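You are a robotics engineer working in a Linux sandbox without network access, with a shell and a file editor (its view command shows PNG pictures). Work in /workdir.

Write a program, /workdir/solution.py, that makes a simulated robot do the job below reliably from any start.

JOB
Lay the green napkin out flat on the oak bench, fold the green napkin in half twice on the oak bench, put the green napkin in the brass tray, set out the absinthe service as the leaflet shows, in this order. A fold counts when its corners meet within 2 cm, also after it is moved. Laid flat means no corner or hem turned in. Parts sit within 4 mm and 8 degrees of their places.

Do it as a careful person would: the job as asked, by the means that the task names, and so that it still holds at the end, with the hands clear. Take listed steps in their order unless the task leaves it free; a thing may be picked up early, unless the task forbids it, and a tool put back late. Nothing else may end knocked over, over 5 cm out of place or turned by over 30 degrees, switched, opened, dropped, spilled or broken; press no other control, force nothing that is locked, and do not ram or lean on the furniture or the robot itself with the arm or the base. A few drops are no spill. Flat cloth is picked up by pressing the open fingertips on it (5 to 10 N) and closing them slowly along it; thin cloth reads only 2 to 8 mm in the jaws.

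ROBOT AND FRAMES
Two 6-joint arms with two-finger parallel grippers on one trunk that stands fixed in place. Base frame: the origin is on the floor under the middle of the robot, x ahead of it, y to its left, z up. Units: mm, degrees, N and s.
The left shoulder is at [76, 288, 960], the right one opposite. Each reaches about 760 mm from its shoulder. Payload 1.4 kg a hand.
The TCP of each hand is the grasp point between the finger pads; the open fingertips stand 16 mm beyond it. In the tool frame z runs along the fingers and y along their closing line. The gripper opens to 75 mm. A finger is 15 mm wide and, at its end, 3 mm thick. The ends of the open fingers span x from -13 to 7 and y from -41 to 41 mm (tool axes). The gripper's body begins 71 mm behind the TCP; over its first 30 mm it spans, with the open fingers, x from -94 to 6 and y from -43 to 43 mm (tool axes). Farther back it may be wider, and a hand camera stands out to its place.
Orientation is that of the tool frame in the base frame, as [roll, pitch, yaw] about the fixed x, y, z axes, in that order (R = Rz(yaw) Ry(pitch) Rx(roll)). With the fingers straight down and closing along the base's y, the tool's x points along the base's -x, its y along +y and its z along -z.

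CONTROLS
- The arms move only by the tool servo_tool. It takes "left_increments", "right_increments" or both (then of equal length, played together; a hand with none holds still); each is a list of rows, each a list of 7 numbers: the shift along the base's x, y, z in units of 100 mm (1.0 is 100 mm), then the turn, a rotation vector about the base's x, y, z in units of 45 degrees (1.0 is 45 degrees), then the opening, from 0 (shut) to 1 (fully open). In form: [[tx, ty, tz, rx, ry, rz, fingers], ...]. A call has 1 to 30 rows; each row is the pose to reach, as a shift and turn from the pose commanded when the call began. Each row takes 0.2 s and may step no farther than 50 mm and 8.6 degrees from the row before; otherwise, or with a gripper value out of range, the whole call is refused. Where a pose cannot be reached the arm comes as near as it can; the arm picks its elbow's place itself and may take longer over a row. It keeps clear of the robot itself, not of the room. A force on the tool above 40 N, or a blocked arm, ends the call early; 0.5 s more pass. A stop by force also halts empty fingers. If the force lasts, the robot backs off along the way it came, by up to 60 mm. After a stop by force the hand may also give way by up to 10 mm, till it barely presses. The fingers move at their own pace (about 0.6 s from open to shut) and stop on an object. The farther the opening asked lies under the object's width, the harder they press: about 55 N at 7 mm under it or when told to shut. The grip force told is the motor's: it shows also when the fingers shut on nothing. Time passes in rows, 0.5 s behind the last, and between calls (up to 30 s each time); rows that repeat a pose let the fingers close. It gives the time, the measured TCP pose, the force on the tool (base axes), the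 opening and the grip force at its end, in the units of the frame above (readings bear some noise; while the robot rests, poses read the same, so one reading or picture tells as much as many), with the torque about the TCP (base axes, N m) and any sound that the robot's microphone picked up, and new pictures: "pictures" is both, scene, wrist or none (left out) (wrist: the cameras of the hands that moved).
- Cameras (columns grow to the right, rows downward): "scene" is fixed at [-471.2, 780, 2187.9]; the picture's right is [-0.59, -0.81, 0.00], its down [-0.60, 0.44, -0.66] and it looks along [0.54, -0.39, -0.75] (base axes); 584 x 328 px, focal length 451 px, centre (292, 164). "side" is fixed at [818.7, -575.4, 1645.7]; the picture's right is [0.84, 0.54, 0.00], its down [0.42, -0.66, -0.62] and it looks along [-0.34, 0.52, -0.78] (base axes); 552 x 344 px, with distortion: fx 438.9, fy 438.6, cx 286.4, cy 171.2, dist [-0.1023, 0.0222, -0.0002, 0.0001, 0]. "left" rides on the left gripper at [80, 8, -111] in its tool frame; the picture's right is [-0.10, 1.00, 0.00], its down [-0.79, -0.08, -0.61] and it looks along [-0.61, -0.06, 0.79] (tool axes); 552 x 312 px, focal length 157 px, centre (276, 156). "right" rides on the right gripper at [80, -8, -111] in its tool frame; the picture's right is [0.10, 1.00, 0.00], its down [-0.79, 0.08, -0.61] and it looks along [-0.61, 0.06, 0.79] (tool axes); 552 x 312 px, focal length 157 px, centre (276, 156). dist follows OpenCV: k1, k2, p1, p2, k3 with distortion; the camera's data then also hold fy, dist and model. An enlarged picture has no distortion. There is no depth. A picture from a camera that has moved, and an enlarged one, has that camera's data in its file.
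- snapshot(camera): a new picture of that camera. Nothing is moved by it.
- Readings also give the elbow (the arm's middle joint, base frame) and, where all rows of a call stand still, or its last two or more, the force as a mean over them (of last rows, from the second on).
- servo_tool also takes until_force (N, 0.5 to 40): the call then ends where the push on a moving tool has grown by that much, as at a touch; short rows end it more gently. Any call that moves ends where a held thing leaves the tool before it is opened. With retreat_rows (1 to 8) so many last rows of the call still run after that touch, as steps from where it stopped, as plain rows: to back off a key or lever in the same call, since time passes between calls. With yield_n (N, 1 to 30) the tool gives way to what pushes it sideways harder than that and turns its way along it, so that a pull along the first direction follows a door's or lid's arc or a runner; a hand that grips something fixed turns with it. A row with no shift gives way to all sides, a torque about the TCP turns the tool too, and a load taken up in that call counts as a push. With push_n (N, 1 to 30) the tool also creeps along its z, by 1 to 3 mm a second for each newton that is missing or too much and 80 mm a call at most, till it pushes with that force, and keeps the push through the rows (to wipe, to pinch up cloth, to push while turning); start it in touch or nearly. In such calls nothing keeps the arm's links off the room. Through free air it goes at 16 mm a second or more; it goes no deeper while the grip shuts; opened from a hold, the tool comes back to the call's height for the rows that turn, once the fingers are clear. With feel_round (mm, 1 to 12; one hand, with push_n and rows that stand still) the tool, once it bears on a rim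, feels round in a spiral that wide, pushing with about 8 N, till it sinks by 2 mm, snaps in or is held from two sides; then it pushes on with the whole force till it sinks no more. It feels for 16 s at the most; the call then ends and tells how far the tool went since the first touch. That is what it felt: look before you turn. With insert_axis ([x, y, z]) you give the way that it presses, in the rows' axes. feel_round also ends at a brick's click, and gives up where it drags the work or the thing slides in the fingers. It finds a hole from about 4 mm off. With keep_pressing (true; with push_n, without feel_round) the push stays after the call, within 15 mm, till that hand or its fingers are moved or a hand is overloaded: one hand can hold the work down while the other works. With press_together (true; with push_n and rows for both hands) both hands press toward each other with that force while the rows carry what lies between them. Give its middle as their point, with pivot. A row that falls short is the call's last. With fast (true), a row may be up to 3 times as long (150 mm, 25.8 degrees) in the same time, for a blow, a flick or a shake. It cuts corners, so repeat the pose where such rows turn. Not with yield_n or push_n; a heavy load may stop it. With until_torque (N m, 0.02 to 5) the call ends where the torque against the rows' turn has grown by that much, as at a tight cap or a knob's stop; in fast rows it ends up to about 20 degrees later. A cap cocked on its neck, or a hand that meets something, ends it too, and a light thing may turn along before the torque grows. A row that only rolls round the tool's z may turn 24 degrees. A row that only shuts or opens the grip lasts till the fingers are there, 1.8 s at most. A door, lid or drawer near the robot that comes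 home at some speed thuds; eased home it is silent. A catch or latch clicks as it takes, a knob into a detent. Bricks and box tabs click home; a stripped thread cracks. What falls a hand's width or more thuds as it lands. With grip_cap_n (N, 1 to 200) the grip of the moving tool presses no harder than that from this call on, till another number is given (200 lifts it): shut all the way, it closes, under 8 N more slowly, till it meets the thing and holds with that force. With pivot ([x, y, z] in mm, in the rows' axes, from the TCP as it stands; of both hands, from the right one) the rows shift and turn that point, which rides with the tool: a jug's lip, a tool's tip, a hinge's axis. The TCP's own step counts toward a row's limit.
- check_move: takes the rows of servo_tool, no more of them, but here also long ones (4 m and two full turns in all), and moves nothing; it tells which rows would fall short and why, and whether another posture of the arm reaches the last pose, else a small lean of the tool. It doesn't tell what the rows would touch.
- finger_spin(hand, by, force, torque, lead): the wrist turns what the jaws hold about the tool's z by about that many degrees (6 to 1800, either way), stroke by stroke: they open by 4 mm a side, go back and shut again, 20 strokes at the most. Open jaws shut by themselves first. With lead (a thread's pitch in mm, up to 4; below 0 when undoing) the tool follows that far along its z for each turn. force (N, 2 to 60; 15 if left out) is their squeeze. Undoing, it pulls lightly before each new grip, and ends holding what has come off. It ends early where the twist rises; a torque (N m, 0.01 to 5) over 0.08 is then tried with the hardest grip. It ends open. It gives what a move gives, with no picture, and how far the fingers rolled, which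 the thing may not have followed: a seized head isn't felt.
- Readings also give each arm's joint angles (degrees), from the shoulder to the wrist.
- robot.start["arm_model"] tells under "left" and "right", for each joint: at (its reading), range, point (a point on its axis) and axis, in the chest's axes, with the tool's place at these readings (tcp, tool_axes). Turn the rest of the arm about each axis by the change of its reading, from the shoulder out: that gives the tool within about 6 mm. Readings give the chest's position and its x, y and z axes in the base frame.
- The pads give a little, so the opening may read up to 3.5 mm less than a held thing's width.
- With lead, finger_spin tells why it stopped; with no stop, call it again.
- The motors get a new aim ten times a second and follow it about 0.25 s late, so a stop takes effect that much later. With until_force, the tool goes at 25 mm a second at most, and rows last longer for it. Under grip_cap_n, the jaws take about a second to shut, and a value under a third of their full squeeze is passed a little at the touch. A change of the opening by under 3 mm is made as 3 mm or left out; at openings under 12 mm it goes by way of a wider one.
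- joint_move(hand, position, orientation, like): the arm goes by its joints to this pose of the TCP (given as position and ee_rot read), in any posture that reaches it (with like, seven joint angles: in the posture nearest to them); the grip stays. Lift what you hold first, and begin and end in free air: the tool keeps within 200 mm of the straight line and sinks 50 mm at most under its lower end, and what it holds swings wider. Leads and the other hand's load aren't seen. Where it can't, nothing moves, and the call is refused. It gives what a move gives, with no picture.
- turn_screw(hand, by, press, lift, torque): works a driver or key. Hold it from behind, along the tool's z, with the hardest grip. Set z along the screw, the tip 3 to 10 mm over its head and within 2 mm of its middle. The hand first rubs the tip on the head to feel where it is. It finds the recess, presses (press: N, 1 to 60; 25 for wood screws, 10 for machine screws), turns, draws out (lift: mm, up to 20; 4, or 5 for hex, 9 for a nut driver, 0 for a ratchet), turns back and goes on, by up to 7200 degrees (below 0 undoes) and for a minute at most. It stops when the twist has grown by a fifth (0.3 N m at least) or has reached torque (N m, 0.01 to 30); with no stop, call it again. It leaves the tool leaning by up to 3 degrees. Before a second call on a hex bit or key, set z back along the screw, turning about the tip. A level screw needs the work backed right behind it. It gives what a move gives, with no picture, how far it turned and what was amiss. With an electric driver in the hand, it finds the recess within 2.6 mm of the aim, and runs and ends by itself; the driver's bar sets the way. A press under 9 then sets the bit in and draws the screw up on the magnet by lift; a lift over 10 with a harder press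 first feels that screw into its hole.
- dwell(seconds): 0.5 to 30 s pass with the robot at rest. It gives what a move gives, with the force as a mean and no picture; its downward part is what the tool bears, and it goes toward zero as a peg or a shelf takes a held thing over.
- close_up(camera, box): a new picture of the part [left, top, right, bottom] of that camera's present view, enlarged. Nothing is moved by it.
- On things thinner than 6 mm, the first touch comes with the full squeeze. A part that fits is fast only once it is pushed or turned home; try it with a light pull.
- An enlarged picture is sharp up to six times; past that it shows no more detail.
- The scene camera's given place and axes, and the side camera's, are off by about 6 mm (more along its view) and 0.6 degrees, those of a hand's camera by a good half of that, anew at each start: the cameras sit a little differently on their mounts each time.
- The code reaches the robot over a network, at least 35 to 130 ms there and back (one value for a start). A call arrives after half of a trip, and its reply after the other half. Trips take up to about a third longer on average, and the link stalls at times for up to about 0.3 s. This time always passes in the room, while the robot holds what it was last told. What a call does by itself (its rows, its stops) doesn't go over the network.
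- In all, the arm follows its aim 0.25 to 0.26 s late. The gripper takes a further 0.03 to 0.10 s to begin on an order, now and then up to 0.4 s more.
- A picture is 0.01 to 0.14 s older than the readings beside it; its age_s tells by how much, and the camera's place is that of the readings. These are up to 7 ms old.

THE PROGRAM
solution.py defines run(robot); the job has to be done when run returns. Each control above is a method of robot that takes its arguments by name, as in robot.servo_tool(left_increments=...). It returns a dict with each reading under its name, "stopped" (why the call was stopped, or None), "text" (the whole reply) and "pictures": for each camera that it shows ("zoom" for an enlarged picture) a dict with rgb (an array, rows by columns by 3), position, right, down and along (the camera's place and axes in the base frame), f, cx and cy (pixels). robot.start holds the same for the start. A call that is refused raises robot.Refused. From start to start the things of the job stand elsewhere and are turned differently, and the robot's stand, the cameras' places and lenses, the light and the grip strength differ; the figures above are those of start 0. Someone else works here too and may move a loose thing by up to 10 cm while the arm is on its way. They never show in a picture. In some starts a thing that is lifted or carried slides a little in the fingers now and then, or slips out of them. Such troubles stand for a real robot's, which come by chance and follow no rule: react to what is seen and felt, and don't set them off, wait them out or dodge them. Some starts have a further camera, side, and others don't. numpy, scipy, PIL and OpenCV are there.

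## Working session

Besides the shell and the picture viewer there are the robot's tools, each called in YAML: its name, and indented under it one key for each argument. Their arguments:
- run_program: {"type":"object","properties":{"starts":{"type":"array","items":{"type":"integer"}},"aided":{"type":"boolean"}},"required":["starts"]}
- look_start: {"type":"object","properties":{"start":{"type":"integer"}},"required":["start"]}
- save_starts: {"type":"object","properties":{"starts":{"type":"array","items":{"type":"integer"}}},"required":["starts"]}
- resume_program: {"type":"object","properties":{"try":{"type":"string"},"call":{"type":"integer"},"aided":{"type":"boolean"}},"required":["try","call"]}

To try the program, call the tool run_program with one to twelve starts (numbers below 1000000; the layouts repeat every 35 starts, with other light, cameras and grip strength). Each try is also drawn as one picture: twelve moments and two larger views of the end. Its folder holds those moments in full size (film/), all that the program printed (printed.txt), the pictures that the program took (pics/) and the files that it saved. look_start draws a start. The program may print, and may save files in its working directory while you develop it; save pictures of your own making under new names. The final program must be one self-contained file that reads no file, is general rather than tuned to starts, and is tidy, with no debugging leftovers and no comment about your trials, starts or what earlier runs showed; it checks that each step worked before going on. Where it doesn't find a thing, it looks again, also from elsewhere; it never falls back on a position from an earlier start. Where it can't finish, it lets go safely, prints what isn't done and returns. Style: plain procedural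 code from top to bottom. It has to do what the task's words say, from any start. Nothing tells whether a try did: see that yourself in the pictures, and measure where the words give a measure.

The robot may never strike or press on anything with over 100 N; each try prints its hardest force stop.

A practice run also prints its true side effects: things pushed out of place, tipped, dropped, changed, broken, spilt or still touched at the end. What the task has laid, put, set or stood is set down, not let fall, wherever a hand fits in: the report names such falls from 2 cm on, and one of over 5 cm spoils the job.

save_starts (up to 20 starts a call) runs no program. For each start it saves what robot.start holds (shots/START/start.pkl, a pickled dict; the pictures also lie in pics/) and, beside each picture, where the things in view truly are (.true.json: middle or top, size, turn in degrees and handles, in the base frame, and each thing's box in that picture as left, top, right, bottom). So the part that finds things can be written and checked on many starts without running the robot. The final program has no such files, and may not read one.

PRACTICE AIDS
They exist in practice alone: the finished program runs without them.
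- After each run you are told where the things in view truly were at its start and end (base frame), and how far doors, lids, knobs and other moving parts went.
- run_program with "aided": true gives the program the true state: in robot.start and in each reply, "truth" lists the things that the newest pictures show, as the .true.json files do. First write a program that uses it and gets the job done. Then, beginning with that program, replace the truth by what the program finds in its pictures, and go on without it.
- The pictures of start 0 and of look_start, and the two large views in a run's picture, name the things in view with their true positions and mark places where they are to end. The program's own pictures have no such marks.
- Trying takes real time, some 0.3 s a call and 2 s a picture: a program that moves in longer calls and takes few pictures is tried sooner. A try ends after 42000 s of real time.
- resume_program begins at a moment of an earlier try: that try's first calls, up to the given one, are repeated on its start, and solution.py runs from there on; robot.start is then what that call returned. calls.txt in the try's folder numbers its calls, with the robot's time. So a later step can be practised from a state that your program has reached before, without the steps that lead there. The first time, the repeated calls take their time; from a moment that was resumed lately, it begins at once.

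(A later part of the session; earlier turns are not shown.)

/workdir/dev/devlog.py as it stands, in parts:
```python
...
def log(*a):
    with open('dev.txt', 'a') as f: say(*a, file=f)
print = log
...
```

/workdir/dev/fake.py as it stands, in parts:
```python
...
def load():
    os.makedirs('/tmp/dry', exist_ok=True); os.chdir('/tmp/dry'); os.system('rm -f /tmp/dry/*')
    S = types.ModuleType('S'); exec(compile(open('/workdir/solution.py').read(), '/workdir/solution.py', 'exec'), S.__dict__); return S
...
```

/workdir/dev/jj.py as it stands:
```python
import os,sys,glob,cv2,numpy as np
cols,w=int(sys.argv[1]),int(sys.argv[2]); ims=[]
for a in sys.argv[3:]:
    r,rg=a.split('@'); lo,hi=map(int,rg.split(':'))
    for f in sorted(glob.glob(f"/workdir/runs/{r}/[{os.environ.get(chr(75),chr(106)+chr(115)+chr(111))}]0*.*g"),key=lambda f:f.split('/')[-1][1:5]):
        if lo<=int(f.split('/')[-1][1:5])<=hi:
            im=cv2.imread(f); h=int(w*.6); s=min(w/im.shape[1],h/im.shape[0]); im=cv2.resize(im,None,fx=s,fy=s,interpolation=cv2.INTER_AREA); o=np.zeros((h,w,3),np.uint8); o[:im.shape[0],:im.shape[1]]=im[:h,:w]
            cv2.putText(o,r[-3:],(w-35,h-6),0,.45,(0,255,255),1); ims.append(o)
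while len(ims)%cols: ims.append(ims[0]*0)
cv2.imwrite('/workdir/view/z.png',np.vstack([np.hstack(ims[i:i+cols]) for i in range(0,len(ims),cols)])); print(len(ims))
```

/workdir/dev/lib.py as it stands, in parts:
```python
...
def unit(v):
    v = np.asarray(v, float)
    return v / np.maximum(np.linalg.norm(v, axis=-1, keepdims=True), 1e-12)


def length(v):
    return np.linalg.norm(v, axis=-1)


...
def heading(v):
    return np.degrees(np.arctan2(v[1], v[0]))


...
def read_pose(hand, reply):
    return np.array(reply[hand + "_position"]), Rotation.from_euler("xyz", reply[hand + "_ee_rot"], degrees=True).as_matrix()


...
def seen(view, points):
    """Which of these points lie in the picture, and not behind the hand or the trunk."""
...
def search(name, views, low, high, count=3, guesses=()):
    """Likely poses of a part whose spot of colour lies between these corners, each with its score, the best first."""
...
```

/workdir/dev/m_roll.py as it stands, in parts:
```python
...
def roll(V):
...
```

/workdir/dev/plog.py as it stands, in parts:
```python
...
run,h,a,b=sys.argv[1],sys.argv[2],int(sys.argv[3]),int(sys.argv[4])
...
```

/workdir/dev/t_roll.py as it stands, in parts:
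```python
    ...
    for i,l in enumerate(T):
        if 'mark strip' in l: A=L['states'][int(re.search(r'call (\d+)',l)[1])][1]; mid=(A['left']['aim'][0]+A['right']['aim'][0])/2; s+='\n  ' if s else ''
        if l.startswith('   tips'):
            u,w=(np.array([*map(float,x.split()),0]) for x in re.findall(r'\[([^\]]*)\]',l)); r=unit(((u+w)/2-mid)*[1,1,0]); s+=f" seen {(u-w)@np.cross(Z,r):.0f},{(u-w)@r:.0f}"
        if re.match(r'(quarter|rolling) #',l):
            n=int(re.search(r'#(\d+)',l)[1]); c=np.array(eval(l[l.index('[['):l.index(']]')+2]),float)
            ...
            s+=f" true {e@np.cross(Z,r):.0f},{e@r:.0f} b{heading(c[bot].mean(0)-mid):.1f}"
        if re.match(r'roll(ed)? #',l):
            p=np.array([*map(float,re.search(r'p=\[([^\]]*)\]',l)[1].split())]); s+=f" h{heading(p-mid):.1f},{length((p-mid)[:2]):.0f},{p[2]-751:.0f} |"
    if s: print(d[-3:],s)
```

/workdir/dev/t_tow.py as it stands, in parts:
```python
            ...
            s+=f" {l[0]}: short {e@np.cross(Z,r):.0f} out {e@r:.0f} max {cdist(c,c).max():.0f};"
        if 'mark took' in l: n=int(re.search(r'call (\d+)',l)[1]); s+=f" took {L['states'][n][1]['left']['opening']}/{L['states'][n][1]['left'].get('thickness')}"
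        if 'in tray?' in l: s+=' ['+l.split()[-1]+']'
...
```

```bash
cd /workdir/dev; cat plog.py | head -12 | cut -c1-250; python3 plog.py 125_start460 right 103 113 | cut -c1-150;  python3 plog.py 125_start460 right 135 146 | cut -c1-150; python3 plog.py 125_start467 right 126 133 | cut -c1-150; python3 plog.py 125_start455 right 103 116 | cut -c1-150
python3 - <<'E'
import pickle,glob,numpy as np,collections
H=collections.defaultdict(list)
for d in glob.glob('/workdir/runs/1[0-2]*_start*/log.pkl'):
    for k,kw,r,_ in pickle.load(open(d,'rb'))['log']:
        for h in('left','right'):
            if k=='servo_tool' and h+'_increments' in kw and kw[h+'_increments'][-1][6]==0 and r[h+'_opening']<4: H[round(r[h+'_opening']/.2)*.2].append(r[h+'_gripper_force'])
for o in sorted(H): a=np.array(H[o]); w=a[a<25]; print(f'{o:.1f}',len(a),'weak',len(w),np.percentile(w,[0,10,50,100]).round(1) if len(w) else '',end='; ')
E
```

```text
import sys,pickle,glob,numpy as np
from lib import *
np.set_printoptions(precision=1,suppress=True,linewidth=190)
run,h,a,b=sys.argv[1],sys.argv[2],int(sys.argv[3]),int(sys.argv[4])
d=pickle.load(open(glob.glob(f'/workdir/runs/{run}*')[0]+'/log.pkl','rb'))
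ARM.update(d['arm'])
for i,(name,kw,r,p) in enumerate(d['log']):
    if a<=i<=b and h+'_position' in r and kw.get(h+'_increments'):
        q=read_joints(h,r)+ARM[h]['offset']; o=r.get('orders',{}).get(h)
        P,R=forward(h,q)
        print(i,len(kw.get(h+'_increments',[])),P,'aim',o[2][0] if o else '','tilt %.2f'%np.degrees(R[2,1]),'y->%.0f'%heading(R[:,1]),'F',r[h+'_force'],'T',r[h+'_ft_torque'],'op',r[h+'_opening'],r[h+'_gripper_force'],r.get('stopped') or '')
103 26 [482.5  58.4 841.6] aim [481.6  56.8 835. ] tilt -0.16 y->124 F [-3.1, -2.4, -0.8] T [0.05, 0.05, -0.03] op 50.4 0.1 
104 7 [482.8  61.3 773.3] aim [481.6  56.8 766.7] tilt 0.18 y->124 F [0.0, 0.3, 1.3] T [0.01, 0.02, -0.03] op 50.4 0.1 
105 8 [487.2  58.1 762.3] aim [481.6  56.8 754.7] tilt -0.13 y->124 F [0.5, 0.5, 1.1] T [0.01, 0.05, -0.02] op 50.4 0.0 
106 6 [483.6  61.6 759.9] aim [481.6  56.8 751.7] tilt 0.34 y->124 F [-1.1, -1.1, 5.6] T [0.1, 0.11, 0.02] op 50.2 0.1 
107 11 [479.2  70.6 760.3] aim [481.6  56.8 751.7] tilt -0.70 y->124 F [-0.7, -1.8, 3.6] T [0.02, -0.01, 0.01] op 14.8 0.0 
108 6 [477.2  73.9 761.3] aim [471.8  71.3 753.7] tilt -0.26 y->124 F [-0.4, -1.8, 2.5] T [-0.07, -0.01, 0.0] op 14.9 0.0 
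109 6 [476.5  75.4 762.9] aim [471.8  71.3 755.7] tilt 0.10 y->124 F [3.2, 2.4, -1.6] T [-0.03, -0.02, 0.0] op 14.9 0.1 
110 4 [473.8  76.2 762.9] aim [471.8  71.3 755.7] tilt 0.62 y->124 F [0.7, 1.9, -0.1] T [-0.01, -0.05, 0.04] op 0.4 0.2 
111 4 [473.8  76.2 762.9] aim [471.8  71.3 755.7] tilt 0.62 y->124 F [2.0, 1.6, 0.5] T [-0.01, -0.05, 0.03] op 0.4 0.1 
112 4 [473.8  76.2 762.9] aim [471.8  71.3 755.7] tilt 0.62 y->124 F [1.9, 0.6, -0.6] T [0.02, -0.04, 0.02] op 0.4 0.1 
113 6 [474.5  74.8 767.5] aim [471.8  71.3 763.7] tilt 0.09 y->124 F [0.1, -0.2, -1.5] T [0.05, -0.01, -0.02] op 0.4 0.0 
135 7 [473.5  57.1 772.6] aim [472.1  51.6 766.7] tilt -0.13 y->146 F [0.7, -0.1, -0.5] T [-0.07, 0.05, -0.02] op 50.4 0.1 
136 8 [477.6  53.7 762.6] aim [472.1  51.6 754.7] tilt -0.27 y->145 F [-0.2, -0.7, 0.5] T [0.01, 0.05, 0.03] op 50.4 0.0 
137 6 [474.2  55.4 759.4] aim [472.1  51.6 751.7] tilt -0.25 y->146 F [-0.2, -0.7, 6.0] T [0.07, 0.11, 0.05] op 50.4 0.0 
138 11 [467.2  62.1 761.3] aim [472.1  51.6 751.7] tilt -1.55 y->145 F [2.7, 0.0, 3.3] T [0.0, 0.03, 0.02] op 15.4 0.0 
139 6 [463.7  64.6 760.4] aim [457.6  61.5 753.7] tilt -0.51 y->145 F [-0.1, -0.8, 1.9] T [-0.02, 0.0, -0.02] op 15.5 0.0 
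140 6 [461.7  66.5 762. ] aim [457.6  61.5 755.7] tilt -0.23 y->146 F [2.4, 1.8, -0.1] T [-0.01, -0.05, -0.01] op 15.5 0.1 
141 4 [460.4  66.9 761.8] aim [457.6  61.5 755.7] tilt 0.18 y->146 F [1.9, 1.7, 0.7] T [0.03, -0.02, 0.04] op 0.0 39.6 
142 4 [460.4  66.9 761.8] aim [457.6  61.5 755.7] tilt 0.18 y->146 F [1.9, 1.2, -0.5] T [0.0, -0.02, 0.02] op 0.0 38.9 
143 4 [460.4  66.9 761.8] aim [457.6  61.5 755.7] tilt 0.18 y->146 F [1.1, 1.1, 0.7] T [0.02, -0.04, -0.04] op 0.0 38.9 
144 6 [461.2  65.1 768.7] aim [457.6  61.5 763.7] tilt -0.55 y->146 F [0.2, 0.1, -0.6] T [0.02, 0.0, -0.03] op 0.0 38.9 
145 4 [461.6  65.3 769.8] aim [457.6  61.5 763.7] tilt -0.68 y->146 F [0.7, -0.1, -0.3] T [0.04, 0.01, 0.0] op 50.5 0.1 
146 6 [476.8  52.8 771.7] aim [472.1  51.6 766.7] tilt -0.23 y->146 F [-3.1, -1.6, 0.2] T [-0.02, 0.01, -0.04] op 50.5 0.1 
126 7 [498.7  62.2 769.7] aim [497.6  59.  766.4] tilt 0.29 y->129 F [-0.3, 0.6, -0.2] T [-0.02, -0.03, -0.01] op 50.1 0.1 
127 8 [500.6  62.3 761.7] aim [497.6  59.  754.4] tilt -0.25 y->129 F [1.1, -0.2, 1.6] T [-0.04, 0.06, 0.0] op 50.1 0.1 
128 6 [499.6  62.9 759.7] aim [497.6  59.  751.4] tilt 0.26 y->129 F [-0.3, -1.2, 6.9] T [0.1, 0.11, 0.06] op 49.9 0.0 
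129 10 [494.4  71.7 760. ] aim [497.6  59.  751.4] tilt -0.51 y->128 F [-1.7, -2.8, 5.5] T [0.04, -0.02, 0.03] op 14.6 0.0 
130 6 [494.   72.3 760.6] aim [486.6  72.6 753.4] tilt -0.32 y->128 F [0.5, -1.6, 6.2] T [0.01, -0.01, -0.01] op 14.6 0.1 
131 6 [490.6  77.4 762.7] aim [486.6  72.6 755.4] tilt -0.28 y->129 F [2.7, 2.2, 0.3] T [0.05, 0.0, -0.03] op 14.6 0.0 
132 4 [488.3  78.4 762.4] aim [486.6  72.6 755.4] tilt 0.48 y->129 F [2.9, 2.2, 0.2] T [0.01, -0.02, 0.03] op 0.0 0.2 
133 4 [488.3  78.4 762.4] aim [486.6  72.6 755.4] tilt 0.48 y->129 F [2.3, 2.5, -0.3] T [0.0, -0.01, 0.01] op 0.0 0.1 
104 25 [491.9  63.6 834.8] aim [494.   64.2 835. ] tilt -0.30 y->91 F [-1.5, -0.7, 0.8] T [-0.03, 0.02, 0.01] op 49.6 0.1 
105 7 [494.   67.2 773. ] aim [494.   64.2 766.4] tilt 0.45 y->91 F [0.0, 0.4, 0.4] T [-0.05, 0.01, 0.0] op 49.6 0.1 
106 8 [495.6  63.8 760.5] aim [494.   64.2 754.4] tilt 0.30 y->91 F [-1.9, -1.8, 2.9] T [0.04, -0.01, -0.04] op 49.6 0.0 
107 6 [497.   64.8 759.7] aim [494.   64.2 751.4] tilt 0.32 y->91 F [-2.9, -1.7, 5.4] T [0.07, 0.01, 0.01] op 49.6 0.0 
108 10 [498.8  78.5 760. ] aim [494.   64.2 751.4] tilt -0.70 y->90 F [-3.0, -3.8, 5.7] T [0.0, -0.03, 0.01] op 14.6 0.1 
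109 6 [500.3  83.2 760.6] aim [493.8  81.7 753.4] tilt 0.21 y->90 F [-1.7, -2.3, 2.3] T [-0.06, -0.03, 0.04] op 14.8 0.1 
110 6 [497.   85.2 763. ] aim [493.8  81.7 755.4] tilt 0.65 y->90 F [3.6, 2.1, 1.1] T [-0.07, 0.01, 0.02] op 14.8 0.3 
111 4 [496.5  85.2 763.1] aim [493.8  81.7 755.4] tilt 0.88 y->91 F [2.1, 1.8, 0.3] T [-0.01, -0.04, 0.02] op 2.0 7.3 
112 4 [496.5  85.3 763.1] aim [493.8  81.7 755.4] tilt 0.88 y->91 F [1.9, 2.0, 0.1] T [-0.03, -0.04, 0.03] op 2.0 21.6 
113 4 [496.4  85.4 763.1] aim [493.8  81.7 755.4] tilt 0.88 y->91 F [2.0, 1.9, -0.2] T [-0.02, -0.02, -0.02] op 1.9 55.0 
114 6 [496.1  85.9 770. ] aim [493.8  81.7 763.4] tilt 0.83 y->91 F [0.1, 0.1, -1.3] T [0.02, -0.01, -0.03] op 1.9 54.9 
115 6 [496.   85.3 789.5] aim [493.8  81.7 783.4] tilt 0.63 y->91 F [1.0, 1.5, -1.3] T [0.05, 0.0, -0.04] op 1.9 54.9 
116 20 [ 381.1  -19.9 1083.7] aim [ 380.   -20.1 1080. ] tilt 20.39 y->66 F [-0.2, -0.3, -1.0] T [-0.07, -0.05, 0.05] op 1.9 55.3 
0.0 5049 weak 165 [ 0.   0.1  7.5 24.8]; 0.2 4 weak 4 [0.  0.  0.  0.2]; 0.4 4 weak 4 [0.  0.  0.1 0.2]; 0.6 21 weak 9 [0.  0.  0.1 0.2]; 0.8 18 weak 18 [0.  0.  0.1 0.8]; 1.0 4 weak 4 [0.  0.  0.  0.1]; 1.2 90 weak 0 ; 1.4 160 weak 0 ; 1.6 2325 weak 60 [ 6.8 18.6 21.8 24.8]; 1.8 1727 weak 158 [ 5.5  7.1 17.3 24.8]; 2.0 1104 weak 421 [ 4.5  7.  19.8 24.6]; 2.2 444 weak 250 [ 3.3  6.5  8.3 24.6]; 2.4 135 weak 37 [ 3.1  5.2  8.4 23.4]; 2.6 29 weak 11 [ 9.6 16.4 20.4 24.7]; 2.8 98 weak 59 [ 4.3  8.5 19.  24.5]; 3.0 20 weak 8 [ 7.6  8.   9.6 20.5]; 3.2 44 weak 37 [ 4.1  6.6  9.7 22.3]; 3.4 11 weak 11 [ 8.8  8.9  9.6 22.3]; 3.6 23 weak 16 [ 5.7  6.4  7.5 10.1]; 3.8 7 weak 7 [ 5.3  6.4  7.7 18.8]; 4.0 3 weak 3 [7.5 7.5 7.7 7.8]; 
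```

```bash
cd /workdir/dev; cat pp.py | head -8 | cut -c1-220; ls ../runs/125_start460/pics | awk -F_ '$1>=88 && $1<=160' | tr '\n' ' '; echo; ls ../runs/125_start467/pics | awk -F_ '$1>=110 && $1<=160' | tr '\n' ' '; python3 - <<'E'
import pickle
for s in (458,460,466,467):
    L=pickle.load(open(f'/workdir/runs/125_start{s}/log.pkl','rb'))['log']; print('\n==',s,end=' ')
    for n,(k,kw,r,_) in enumerate(L[:420]):
        if kw.get('grip_cap_n')==6 and L[n+1][1].get('grip_cap_n')==20:
            for h in ('left','right'):
                if h+'_increments' in kw: print(n,h[0],*[L[n+i][2][h+'_opening'] for i in range(3)],f"F{L[n+2][2][h+'_gripper_force']:.0f}",end=' | ')
E
```

```text
import sys,glob,cv2,numpy as np,os
cols,w=int(sys.argv[1]),int(sys.argv[2]); ims=[]
for a in sys.argv[3:]:
    r,sl=a.split('@'); fs=sorted(glob.glob(f'/workdir/runs/{r}/pics/*.png'),key=lambda f:int(f.split('/')[-1].split('_')[0]))
    for s in sl.split(','):
        lo,hi=(map(int,s.split(':')) if ':' in s else (int(s),int(s)))
        for f in fs:
            n=int(f.split('/')[-1].split('_')[0])
090_zoom.json 090_zoom.png 093_zoom.json 093_zoom.png 097_zoom.json 097_zoom.png 099_zoom.json 099_zoom.png 109_zoom.json 109_zoom.png 112_zoom.json 112_zoom.png 116_zoom.json 116_zoom.png 118_zoom.json 118_zoom.png 121_zoom.json 121_zoom.png 124_zoom.json 124_zoom.png 154_zoom.json 154_zoom.png 156_zoom.json 156_zoom.png 160_zoom.json 160_zoom.png 
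112_zoom.json 112_zoom.png 114_zoom.json 114_zoom.png 118_zoom.json 118_zoom.png 120_zoom.json 120_zoom.png 124_zoom.json 124_zoom.png 126_zoom.json 126_zoom.png 136_zoom.json 136_zoom.png 139_zoom.json 139_zoom.png 143_zoom.json 143_zoom.png 145_zoom.json 145_zoom.png 147_zoom.json 147_zoom.png 150_zoom.json 150_zoom.png 
== 458 160 l 2.1 2.0 1.8 F57 | 202 r 10.0 7.3 7.3 F18 | 231 l 2.1 2.0 1.7 F57 | 320 r 3.6 3.1 2.6 F57 | 377 l 0.0 0.0 0.0 F17 | 389 l 3.8 2.9 2.5 F56 | 
== 460 110 r 0.4 0.4 0.4 F0 | 121 r 0.0 0.0 0.0 F0 | 141 r 0.0 0.0 0.0 F39 | 152 r 1.0 1.0 1.0 F0 | 176 r 3.1 2.8 2.6 F51 | 210 r 3.2 2.8 2.5 F51 | 229 r 13.4 11.8 9.1 F51 | 298 r 3.6 3.4 3.0 F51 | 332 r 2.8 2.4 2.2 F51 | 359 l 0.0 0.0 0.0 F30 | 370 l 2.2 2.2 2.2 F30 | 
== 466 257 r 4.2 2.2 1.6 F60 | 288 l 3.2 2.6 2.2 F60 | 307 l 2.2 2.2 1.9 F60 | 354 l 2.2 2.2 1.6 F60 | 
== 467 132 r 0.0 0.0 0.0 F0 | 143 r 0.0 0.0 0.0 F39 | 163 r 0.0 0.0 0.0 F39 | 174 r 2.1 2.0 1.7 F51 | 204 l 2.0 2.0 1.7 F51 | 374 l 2.0 2.0 2.0 F21 | 374 r 2.0 1.8 1.6 F51 | 
```

```bash
cd /workdir/dev; K=so python3 jj.py 4 440 125_start460@88:162 125_start467@111:160
```

```text
12
```

View /workdir/view/z.png

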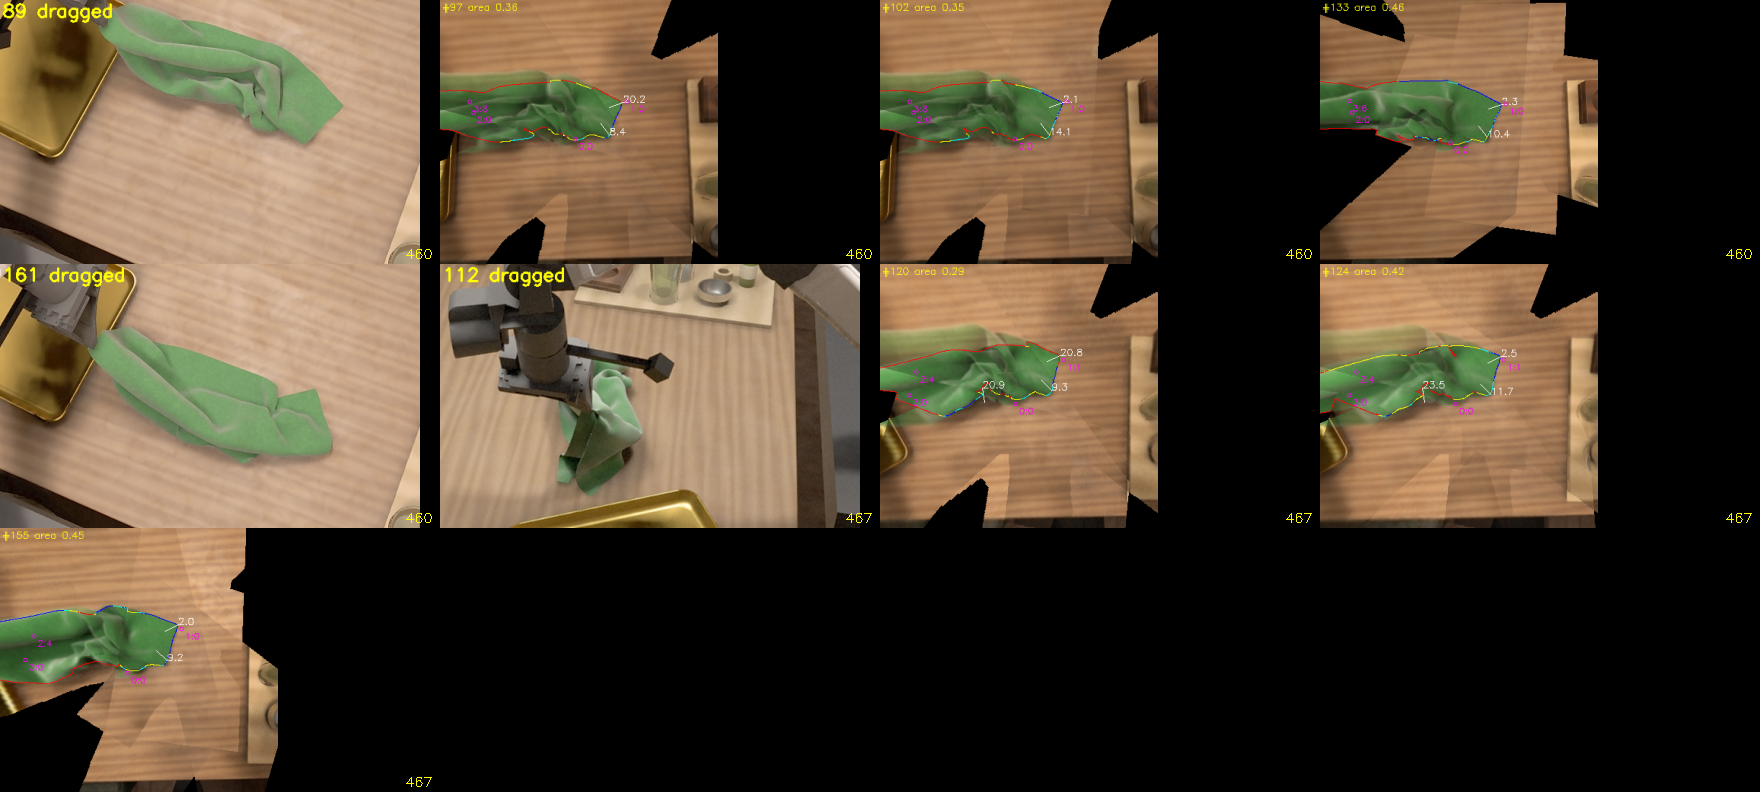

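```bash
cd /workdir/dev; cat > t_first.py <<'E'
import sys,glob,pickle,re,numpy as np
from lib import *
for d in sorted(sum((glob.glob(f'/workdir/runs/{a}_*') for a in sys.argv[1:]),[])):
    try: T=open(d+'/dev.txt').read(); D=pickle.load(open(d+'/log.pkl','rb')); L=D['log']
    except Exception: continue
    m=re.search(r'dragged #(\d+)',T)
    if not m or 'mark cal' not in T: continue
    n0=int(m[1]); e=re.search(r'(dragged|taut \d+|free) #(\d+)',T[m.end():]); n1=int(e[2]) if e else len(L); s=''
    inw=re.findall(r'corners \[\(\[[^\]]*\], (-?\d+), [^\n]*\n   take',T[m.end():])
    for n in range(n0,min(n1,len(L)-2)):
        k,kw,r,_=L[n]
        if kw.get('grip_cap_n')==6 and 'right_increments' in kw: s+=f" {heading(read_pose('right',r)[1][:,1])%180:.0f}:{L[n+2][2]['right_opening']}"
    print(d[-3:],inw[:1],s,end=';')
E
python3 t_first.py 09? 10? 11? 125 | tr -d "'"
```

```text
350 [121]  120:1.7;351 [115]  114:1.5;352 [116]  115:1.6;353 [121]  125:1.6;354 [117]  119:0.0 119:2.4;355 [119]  117:1.6;356 [118]  119:1.6;357 [125]  125:1.6;358 [115]  117:0.0 117:2.4;359 [117]  115:0.0 115:0.0 117:1.4;360 [121]  117:0.0 118:1.8;365 [115]  116:0.0 116:1.9;370 [121]  121:1.9 122:1.6;371 [57]  104:3.0 104:2.2;372 [80]  94:1.9;373 [119]  129:2.0 130:1.7;374 [-38]  130:3.2 130:2.5;375 [121]  136:1.6 137:1.6;376 [116]  129:0.0 129:2.1;377 [112]  98:1.8;378 [115]  129:1.4;379 [118]  134:2.3;380 [85]  99:2.0;381 [118]  130:2.7 130:2.7;396 [129]  104:1.6;397 [116]  148:1.8;398 [115]  85:7.6;399 [112]  133:0.0 133:0.0 121:0.0 121:0.0;401 [114]  101:1.5;402 [117]  102:1.9;403 [120]  127:0.0 127:0.0 136:1.4;404 [115]  149:1.6;408 [107]  118:0.0 118:0.0 135:1.9;412 [119]  104:2.1;417 [114]  70:1.6;419 [118]  103:2.1;420 [117]  142:0.0 143:0.0 140:0.6 140:1.7;421 [118]  128:0.0 128:1.6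;422 [113]  96:1.9;425 [114]  96:1.9;426 [121]  105:2.2;427 [116]  112:1.7;432 [117]  143:0.0 143:1.8;436 [116]  123:0.0 122:0.0 152:1.3;442 [119]  94:1.9;445 [122]  91:2.1;449 [119]  89:1.7;450 [110]  126:0.0 126:1.7;455 [116]  88:1.9;456 [115]  113:0.8 113:0.0 149:1.9;457 [115]  93:1.6;458 [134] ;460 [110]  123:0.4 123:0.0 144:0.0 144:1.0;461 [113]  102:1.1;462 [119]  108:1.6;463 [114]  106:1.7;464 [117]  126:0.0 126:1.8;465 [117]  88:1.9;466 [102] ;467 [118]  125:0.0 125:0.0 148:0.0 148:1.7;
```

```bash
cd /workdir/dev; python3 t_roll.py 125 | cut -c1-220; python3 t_tow.py 125; python3 t_land2.py 125 | cut -d r -f1; K=so python3 jj.py 4 440 125_start456@385:425 125_start463@335:400; grep -E "mark (rolling|rolled|quarter|towed|took)" ../runs/125_start4{56,63}/dev.txt | cut -c19-60
```

```text
455  seen 71,1 h-76.2,179,28 | true 62,2 b-47.6 seen 31,3 h-83.9,178,25 | true 22,5 b-47.6 seen 8,-0 h-90.0,174,26 | true 3,-2 b-48.1 h-89.2,174,17 | true 2,-1 b-48.2
456  seen 75,-2 h-76.0,178,30 | true 68,-4 b-47.7 seen 41,-8 h-85.4,173,23 | true 33,-9 b-47.8 seen 17,3 h-93.3,183,26 | true 7,3 b-49.5 h-94.9,187,19 | true 19,1 b-51.9
457  seen 65,-7 h-76.8,172,26 | true 66,-3 b-48.1 seen 35,-3 h-83.1,183,25 | true 36,2 b-48.1 seen 8,-1 h-88.8,184,26 | true 10,2 b-48.2 h-89.0,184,19 | true 9,2 b-48.3
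461  seen 90,-3 h-76.1,176,27 | true 87,1 b-49.4 seen 37,-3 h-88.4,176,26 | true 32,1 b-49.4 seen 12,-1 h-94.7,179,26 | true 3,-4 b-50.1 h-95.0,180,20 | true 4,-4 b-50.3
462  seen 72,0 h-76.7,173,26 | true 66,-1 b-49.3 seen 38,-1 h-84.6,173,24 | true 31,-0 b-49.3 seen 8,-0 h-91.8,171,24 | true 1,1 b-49.6 h-91.2,175,18 | true 3,-1 b-49.9
463  seen 74,3 h-75.9,177,28 | true 65,-0 b-48.3 seen 44,6 h-84.8,173,24 | true 27,1 b-48.3 seen 12,-0 h-93.0,167,26 | true 3,6 b-49.0 h-93.2,168,18 | true 2,6 b-48.9
464  seen 74,-10 h-76.1,173,26 | true 70,-11 b-48.7 seen 30,-2 h-85.0,185,23 | true 23,-2 b-48.8 seen 9,-0 h-90.0,187,25 | true 2,-1 b-49.2 h-90.3,188,17 | true 2,-0 b-49.3
465  seen 71,1 h-76.2,176,25 | true 64,-1 b-47.7 seen 39,1 h-83.7,175,24 | true 31,-1 b-47.8 seen 9,-0 h-91.4,176,24 | true 4,-0 b-48.8 h-91.1,178,19 | true 5,-1 b-49.0
466  seen 65,2 h-76.7,173,21 | true 55,3 b-43.9 seen 41,0 h-83.2,172,20 | true 31,1 b-44.0 seen 15,-1 h-92.0,175,20 | true 10,-3 b-46.2 h-92.0,175,13 | true 10,-3 b-46.2
125 455  q: short 2 out -1 max 7; [526] took 2.0/2.7 t: short 1 out 1 max 7; [108]
125 456  q: short 18 out 3 max 23; [523] took 2.2/2.7 t: short 21 out 5 max 23; [124]
125 457  q: short 9 out 2 max 18; [539] took 2.3/2.9 t: short 4 out -1 max 10; [107]
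125 461  q: short 4 out -4 max 10; [528] took 2.5/3.1 t: short 3 out -2 max 8; [101]
125 462  q: short 3 out -1 max 6; [515] took 2.2/3.4 t: short 1 out -1 max 4; [117]
125 463  q: short 2 out 6 max 8; [526] t: short 3 out 10 max 13; [518] took 2.1/2.3 t: short 10 out 6 max 16; [150] t: short 11 out 9 max 17; [125] t: short 8 out 14 max 19; [123]
125 464  q: short 2 out -0 max 5; [550] took 2.1/3.1 t: short 2 out -2 max 7; [105]
125 465  q: short 5 out -0 max 7; [533] took 2.9/2.9 t: short 7 out 0 max 8; [110]
125 466  q: short 10 out -3 max 17; [526] took 2.2/2.9 t: short 8 out 0 max 15; [106]
[147.5628707   -3.93673045 106.4804392    5.80015847   2.866234  ] [ 2.75266771 11.18371604  9.08067941]
455 132 lead -305 [-3.  7.] -5 
456 134 lead -305 [ 1. 21.] -10 
457 118 lead 20 [ 1. 13.] -2 
461 78 lead -16 [-0.  1.] 1 
462 132 lead 28 [  4. -15.] 9 
463 140 lead -309 [ 4. 40.] -18 
464 126 lead 29 [ -5. -10.] 3 
465 125 lead 35 [-3. 13.] -4 
466 112 lead 9 [2. 8.] -2 
12
56/dev.txt:== mark rolling call 379 t=845.
56/dev.txt:== mark rolled call 410 t=919.0
56/dev.txt:== mark quarter call 414 t=925.
56/dev.txt:== mark took call 444 t=995.0 r
56/dev.txt:== mark towed call 450 t=1011.7
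63/dev.txt:== mark rolling call 320 t=683.
63/dev.txt:== mark rolled call 349 t=753.7
63/dev.txt:== mark quarter call 353 t=760.
63/dev.txt:== mark towed call 387 t=835.9 
63/dev.txt:== mark took call 408 t=877.5 r
63/dev.txt:== mark towed call 414 t=894.3 
63/dev.txt:== mark towed call 429 t=927.0 
63/dev.txt:== mark towed call 445 t=965.1 
```

View /workdir/view/z.png

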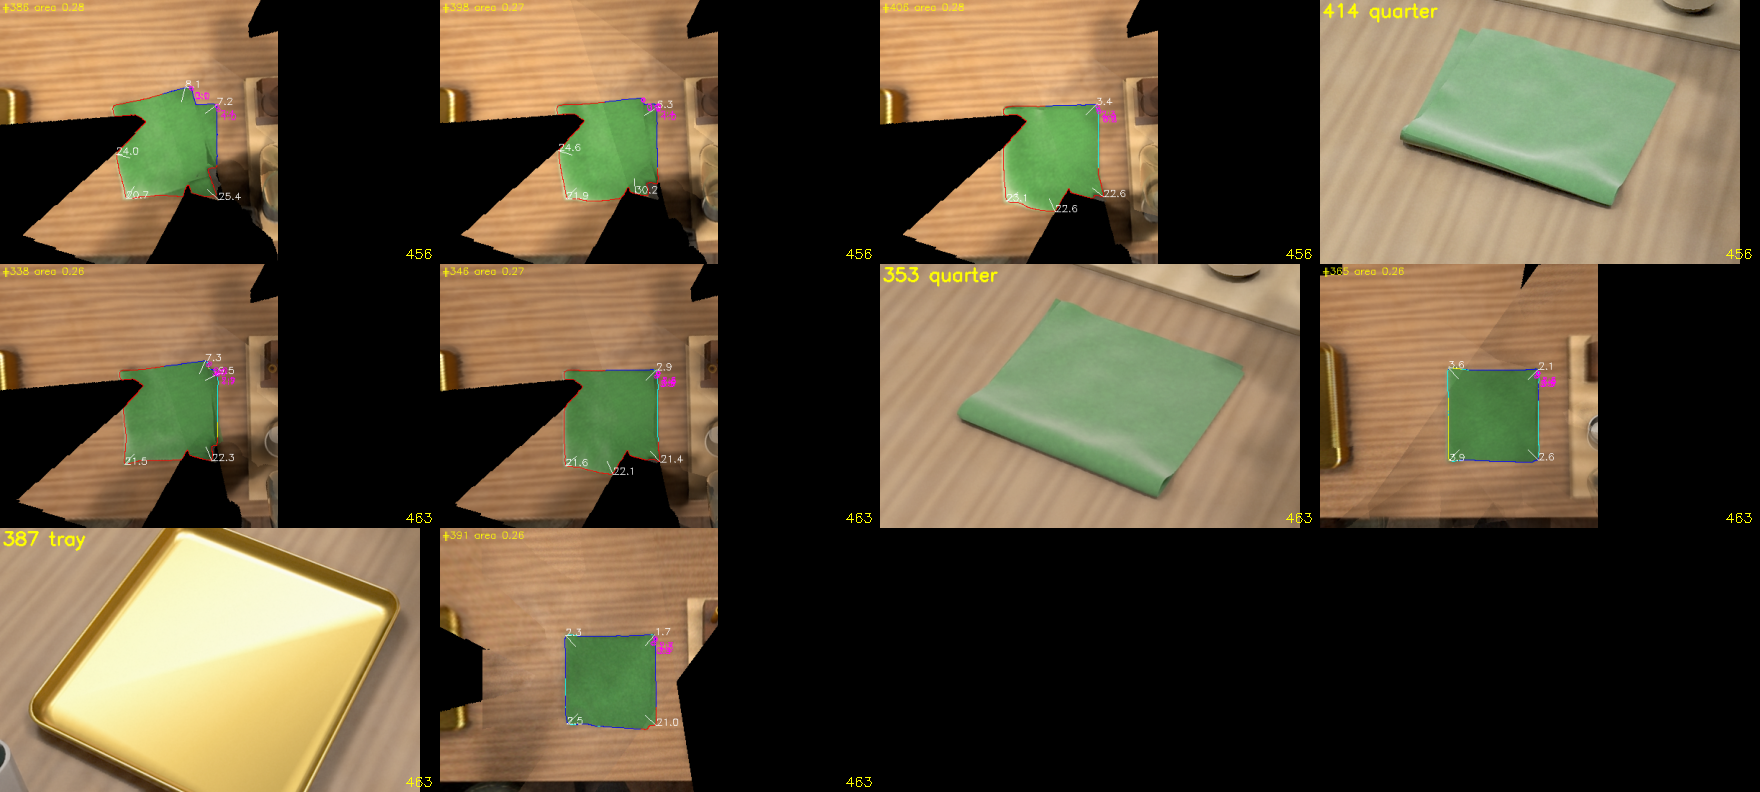

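```bash
cd /workdir/dev; grep -E "^(strip|rolling|quarter|roll|rolled) #|tips|carry cost" ../runs/125_start456/dev.txt | tail -14 | sed 's/, /,/g; s/ F=.*//' | cut -c1-130;  python3 plog.py 125_start456 left 386 413 | sed 's/ T \[.*\] op/ op/' | cut -c1-150; grep -E "^(strip|rolling|quarter|roll|rolled) #" ../runs/125_start466/dev.txt | tail -14 | sed 's/, /,/g; s/ F=.*//' | cut -c1-130; python3 plog.py 125_start463 left 371 383 | sed 's/ T \[.*\] op/ op/' | cut -c1-150; grep "   tow" ../runs/125_start4{55,56,62,63}/dev.txt | sed 's/, /,/g; s/\.0//g' | cut -c17-200
```

```text
   carry cost 20.5
strip #372 [[487,320,736],[492,-57,736],[500,-56,739],[492,319,740]] 0.5 760.0
   tips [540.56   1.48] [494.3 -57.4]
roll #386 t=862.4 left p=[365.8 -40.3 781. ] miss=[ 1.6 -3.2  2. ] r=1.1
rolling #387 [[536,-2,737],[491,-58,736],[499,-56,740],[535,-3,736]] 0.3 776.0
   tips [517.19 -22.18] [495.18 -57.41]
roll #398 t=889.2 left p=[336.9 -40.2 773.8] miss=[-0.6  1.7 -3.2] r=0.3
rolling #399 [[512,-27,736],[491,-58,736],[498,-56,740],[511,-27,736]] 0.28 769.0
   tips [503.96 -50.17] [489.47 -59.79]
roll #406 t=909.0 left p=[312.5 -50.7 776.8] miss=[-0.7  1.2 -0.2] r=0.5
rolling #407 [[487,-60,739],[491,-58,736],[498,-57,739],[487,-60,738]] 0.25 773.0
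rolled #410 t=919.0 left p=[307.1 -54.3 769.9] miss=[ 0.8 -2.4  0.9] r=0.7
quarter #414 [[480,-68,737],[491,-58,736],[499,-56,740],[480,-68,736]] 0.27 752.0
388 9 [337.8 -43.4 777.4] aim [337.4 -41.9 777. ] tilt 33.23 y->6 F [0.8, -2.1, -1.5] op 1.9 53.8 
400 11 [313.  -53.6 780. ] aim [313.2 -51.9 777. ] tilt 33.36 y->-1 F [-0.4, 0.7, 0.6] op 1.9 54.5 
408 8 [307.8 -52.3 772.3] aim [306.4 -51.5 777. ] tilt 29.30 y->-1 F [-0.5, 2.7, 0.0] op 1.9 53.4 
409 7 [309.4 -56.3 773.1] aim [306.3 -51.9 769. ] tilt 29.17 y->-1 F [-1.3, 1.4, 0.1] op 1.9 53.5 
411 6 [307.6 -50.9 773.7] aim [306.3 -51.9 775. ] tilt 28.66 y->-2 F [0.0, -2.5, -0.2] op 45.6 0.0 
412 10 [266.6 -52.8 810.5] aim [266.3 -51.9 810. ] tilt 28.86 y->-2 F [1.6, -2.7, -1.5] op 45.6 0.1 
413 8 [266.4 -55.6 892.4] aim [266.3 -51.9 890. ] tilt 29.14 y->-1 F [0.4, 0.5, -0.6] op 45.6 0.1 
strip #608 [[493,312,736],[491,311,739],[508,-55,736],[506,-51,736]] 0.49 759.0
roll #623 t=1454.3 left p=[362.8 -46.6 772.2] miss=[-1.9  2.6 -6.8] r=1.2
rolling #624 [[542,-13,743],[541,-11,736],[506,-56,736],[505,-51,736]] 0.28 770.0
roll #635 t=1481.7 left p=[343.4 -48.7 770.8] miss=[-0.9  4.7 -6.2] r=1.4
rolling #636 [[527,-32,745],[526,-30,738],[505,-57,736],[505,-51,736]] 0.27 768.0
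roll #643 t=1501.3 left p=[317.  -52.6 770.6] miss=[-3.2  2.3 -6.4] r=0.6
rolling #644 [[501,-64,746],[500,-62,739],[505,-57,736],[505,-51,736]] 0.25 767.0
rolled #646 t=1509.2 left p=[317.  -53.2 764.4] miss=[-3.2  2.1 -4.6] r=0.7
quarter #650 [[501,-64,746],[500,-62,739],[505,-57,736],[505,-51,736]] 0.25 751.0
371 27 [316.8 118.4 833. ] aim [315.2 119.7 833. ] tilt -4.35 y->136 F [2.3, -0.4, -0.5] op 50.0 0.0 
372 7 [315.9 116.7 769.9] aim [315.2 119.7 768. ] tilt -4.56 y->136 F [-0.4, 0.3, 1.0] op 50.0 0.0 
373 8 [318.7 120.7 757.9] aim [315.2 119.7 756. ] tilt -4.17 y->136 F [-0.6, -0.7, 0.5] op 50.0 0.2 
374 6 [316.  119.2 753.7] aim [315.2 119.7 753. ] tilt -4.33 y->136 F [0.2, 0.4, 4.3] op 50.0 0.2 
375 11 [326.5 111.4 753.9] aim [315.2 119.7 753. ] tilt -2.68 y->136 F [-2.0, 2.2, 4.6] op 14.2 0.2 
376 6 [326.1 110.5 754.6] aim [327.8 107.5 753.5] tilt -3.27 y->136 F [1.0, 0.0, 2.2] op 14.2 0.9 
377 4 [326.4 108.5 755.4] aim [327.8 107.5 753.5] tilt -4.01 y->136 F [1.4, -0.5, 1.4] op 0.0 20.7 
378 6 [333.7 104.5 758. ] aim [327.8 107.5 755.5] tilt -4.87 y->136 F [0.6, 0.6, -1.4] op 0.0 20.8 
379 6 [328.  108.7 756.7] aim [327.8 107.5 757.5] tilt -4.11 y->136 F [1.2, -0.1, -1.2] op 0.0 21.3 
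380 4 [328.  108.7 756.7] aim [327.8 107.5 757.5] tilt -4.11 y->136 F [1.3, -1.8, -0.4] op 0.0 20.9 
381 4 [328.  108.7 756.7] aim [327.8 107.5 757.5] tilt -4.11 y->136 F [1.1, -1.1, -1.9] op 0.0 20.9 
382 4 [328.  108.7 756.7] aim [327.8 107.5 757.5] tilt -4.11 y->136 F [0.8, -0.6, -0.8] op 0.0 21.7 
383 6 [331.2 104.6 765.6] aim [327.8 107.5 765.5] tilt -4.75 y->136 F [0.2, 0.4, -1.0] op 0.0 21.4 
t455/dev.txt:   tow 131.5 [120.  84.  77.  79.  88. 103.] [[328,105],[394,247],[436,360],[453,444],[446,501],[414,529],[357,529]]
t456/dev.txt:   tow 134.5 [121.  86.  79.  82.  91. 106.] [[323,100],[382,244],[418,358],[431,442],[421,498],[388,524],[331,521]]
t462/dev.txt:   tow 132 [123.  96.  89.  92. 100. 113.] [[332,171],[368,282],[386,377],[385,455],[364,516],[325,561],[267,588]]
t463/dev.txt:   tow 139.5 [120.  87.  81.  83.  91. 106.] [[329,111],[384,251],[417,362],[428,445],[417,499],[384,524],[329,520]]
```

```bash
cd /workdir/dev; cat > t_roll2.py <<'E'
import sys,glob,pickle,re,os,numpy as np
from lib import *
np.set_printoptions(precision=2,suppress=True)
A=[];S=[]
for d in sorted(sum((glob.glob(f'/workdir/runs/{a}_*') for a in sys.argv[1:]),[])):
    try: T=open(d+'/dev.txt').read().split('\n'); L=pickle.load(open(d+'/log.pkl','rb'))
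    except Exception: continue
    mid=None
    for i,l in enumerate(T):
        if 'mark strip' in l: a=L['states'][int(re.search(r'call (\d+)',l)[1])][1]; mid=(a['left']['aim'][0]+a['right']['aim'][0])/2; top=None; s=''; rows=[]; seen=None; hand=None
        if mid is None: continue
        if l.startswith('   tips'):
            u,w=(np.array([*map(float,x.split()),0]) for x in re.findall(r'\[([^\]]*)\]',l)); r=unit(((u+w)/2-mid)*[1,1,0]); seen=[(u-w)@np.cross(Z,r),(u-w)@r]
        if re.match(r'roll(ed)? #',l):
            p=np.array([*map(float,re.search(r'p=\[([^\]]*)\]',l)[1].split())]); m=np.array([*map(float,re.search(r'miss=\[([^\]]*)\]',l)[1].split())]); hand=[heading(p-mid),length((p-mid)[:2]),heading(p-m-mid),length((p-m-mid)[:2])]
        if re.match(r'(quarter|rolling) #',l) and hand:
            c=np.array(eval(l[l.index('[['):l.index(']]')+2]),float)
            if top is None: top=np.argsort(-c[:,0]-c[:,1])[:2]; bot=[k for k in range(4) if k not in top]; b0=c[bot].mean(0)
            r=unit((c.mean(0)-mid)*[1,1,0]); e=c[top].mean(0)-c[bot].mean(0); e=[e@np.cross(Z,r),e@r]; pr=max(length(c[top[0]]-c[top[1]]),length(c[bot[0]]-c[bot[1]]))
            s+=(f" s{seen[0]:.0f},{seen[1]:.0f}" if l[0]=='r' else '')+f" t{e[0]:.0f},{e[1]:.0f}|"
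            if pr<14:
                if rows and abs(hand[0]-rows[-1][0])>2: A.append([len(rows),*(np.array(hand+e)-rows[-1])])
                if l[0]=='r': S.append([len(rows),*seen,*e])
            rows.append(hand+e)
            if l[0]=='q': print(d[-3:],s,'pair',round(pr),'bot',round(length(c[bot].mean(0)-b0))); mid=None
A=np.array(A);S=np.array(S)
for k in (1,2):
    a=A[A[:,0]==k]
    for name,cols in (('true',[1,2]),('aim',[3,4])):
        M=np.c_[a[:,cols],np.ones(len(a))]; x=np.linalg.lstsq(M,a[:,5:7],rcond=None)[0]; print(k,name,len(a),'tan',x[:,0],'rad',x[:,1],'sd',(M@x-a[:,5:7]).std(0),'mean',a[:,cols].mean(0),a[:,5:7].mean(0))
for k in (0,1): s=S[S[:,0]==k]; print('seen-true',k,np.median(s[:,1:3]-s[:,3:5],0),(s[:,1:3]-s[:,3:5]).std(0))
E
python3 t_roll2.py 100 102 109 110 111 112 125
```

```text
350  s65,12 t60,11| s43,4 t38,4| s8,-1 t1,-0| t1,-0| pair 4 bot 0
351  s71,1 t67,-1| s40,-1 t35,-1| s9,-1 t-4,-3| t-4,-3| pair 6 bot 3
352  s69,-1 t63,-1| s41,-1 t34,-2| s14,-3 t7,-3| t7,-3| pair 5 bot 10
353  s84,-2 t75,8| s38,-5 t29,6| s9,-2 t-7,8| t-6,8| pair 24 bot 4
356  s69,1 t63,0| s41,1 t32,-1| s12,1 t-4,-2| t-4,-2| pair 5 bot 3
357  s75,3 t70,2| s37,2 t32,2| s14,-2 t-6,2| t-6,2| pair 3 bot 0
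359  s73,2 t68,1| s41,0 t35,1| s12,-1 t-4,2| t-5,2| pair 4 bot 1
365  s63,5 t56,4| s43,3 t35,2| s11,-3 t1,-4| t1,-4| pair 6 bot 0
396  s73,5 t67,5| s45,1 t36,1| t-0,-3| pair 4 bot 2
398  s64,3 t55,1| s38,-4 t25,-3| t-0,-1| pair 5 bot 10
401  s66,8 t61,8| s46,0 t38,1| t-1,-2| pair 5 bot 2
402  s67,0 t61,-2| s41,-1 t34,-2| t-6,-1| pair 6 bot 2
408  s58,1 t52,2| s36,4 t28,4| t2,-3| pair 4 bot 0
412  s71,-4 t64,-5| s34,-1 t26,-1| t-8,-2| pair 6 bot 1
417  s99,2 t71,2| s40,1 t10,1| t-32,0| pair 36 bot 0
419  s74,-1 t68,-2| s39,-2 t33,-3| t-5,-3| pair 2 bot 0
420  s66,-6 t60,-0| s26,-2 t20,4| t9,1| pair 11 bot 9
421  s67,2 t61,2| s42,-4 t35,-3| t-8,0| pair 3 bot 0
422  s71,4 t63,3| s45,-3 t37,-4| t-7,-4| pair 4 bot 1
425  s67,1 t62,-1| s45,2 t39,-1| t-1,-3| pair 2 bot 0
426  s68,-6 t65,-1| s33,-1 t28,4| t11,1| pair 10 bot 15
427  s81,2 t75,9| s37,1 t31,9| t-3,10| pair 22 bot 0
432  s62,2 t57,-1| s38,-0 t33,-2| t-1,-2| pair 2 bot 1
436  s61,8 t53,9| s42,-0 t34,1| t4,-3| pair 3 bot 0
442  s81,7 t54,9| s46,-2 t17,-1| t-25,-3| pair 35 bot 1
445  s55,1 t47,2| s37,2 t30,2| t-6,4| pair 5 bot 0
449  s81,11 t71,10| s42,1 t32,-2| t5,-7| pair 10 bot 5
450  s49,3 t43,4| s37,4 t28,4| t11,1| pair 4 bot 1
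455  s71,1 t62,2| s31,3 t22,5| s8,-0 t-1,2| t-2,3| pair 5 bot 2
456  s75,-2 t68,-4| s41,-8 t33,-9| s17,3 t-7,-3| t-19,-1| pair 9 bot 0
457  s65,-7 t66,-3| s35,-3 t36,2| s8,-1 t10,2| t9,2| pair 17 bot 1
461  s90,-3 t87,1| s37,-3 t32,1| s12,-1 t-3,4| t-4,4| pair 10 bot 0
462  s72,0 t66,-1| s38,-1 t31,-0| s8,-0 t-1,-1| t-3,1| pair 4 bot 0
463  s74,3 t65,-0| s44,6 t27,1| s12,-0 t-3,-6| t-2,-6| pair 3 bot 3
464  s74,-10 t70,-11| s30,-2 t23,-2| s9,-0 t-2,-1| t-3,1| pair 3 bot 0
465  s71,1 t64,-1| s39,1 t31,-1| s9,-0 t-4,0| t-5,1| pair 3 bot 1
466  s65,2 t55,3| s41,0 t31,1| s15,-1 t-10,3| t-10,3| pair 7 bot 1
1 true 30 tan [ 4.09 -0.58 -1.66] rad [0.08 0.67 0.52] sd [3.11 1.66] mean [-7.21 -1.39] [-30.35  -1.01]
1 aim 30 tan [ 3.83 -0.63 -3.44] rad [0.21 0.67 1.14] sd [3.48 2.03] mean [-7.19 -0.98] [-30.35  -1.01]
2 true 32 tan [ 3.76 -0.89 -1.05] rad [0.34 0.75 1.52] sd [5.64 1.52] mean [-8.38  0.26] [-32.8   -1.17]
2 aim 32 tan [ 3.36 -0.79 -4.4 ] rad [0.59 0.72 3.46] sd [6.04 1.86] mean [-8.37  0.39] [-32.8   -1.17]
seen-true 0 [5.98 1.14] [1.54 1.83]
seen-true 1 [7.24 0.12] [2.35 1.88]
```

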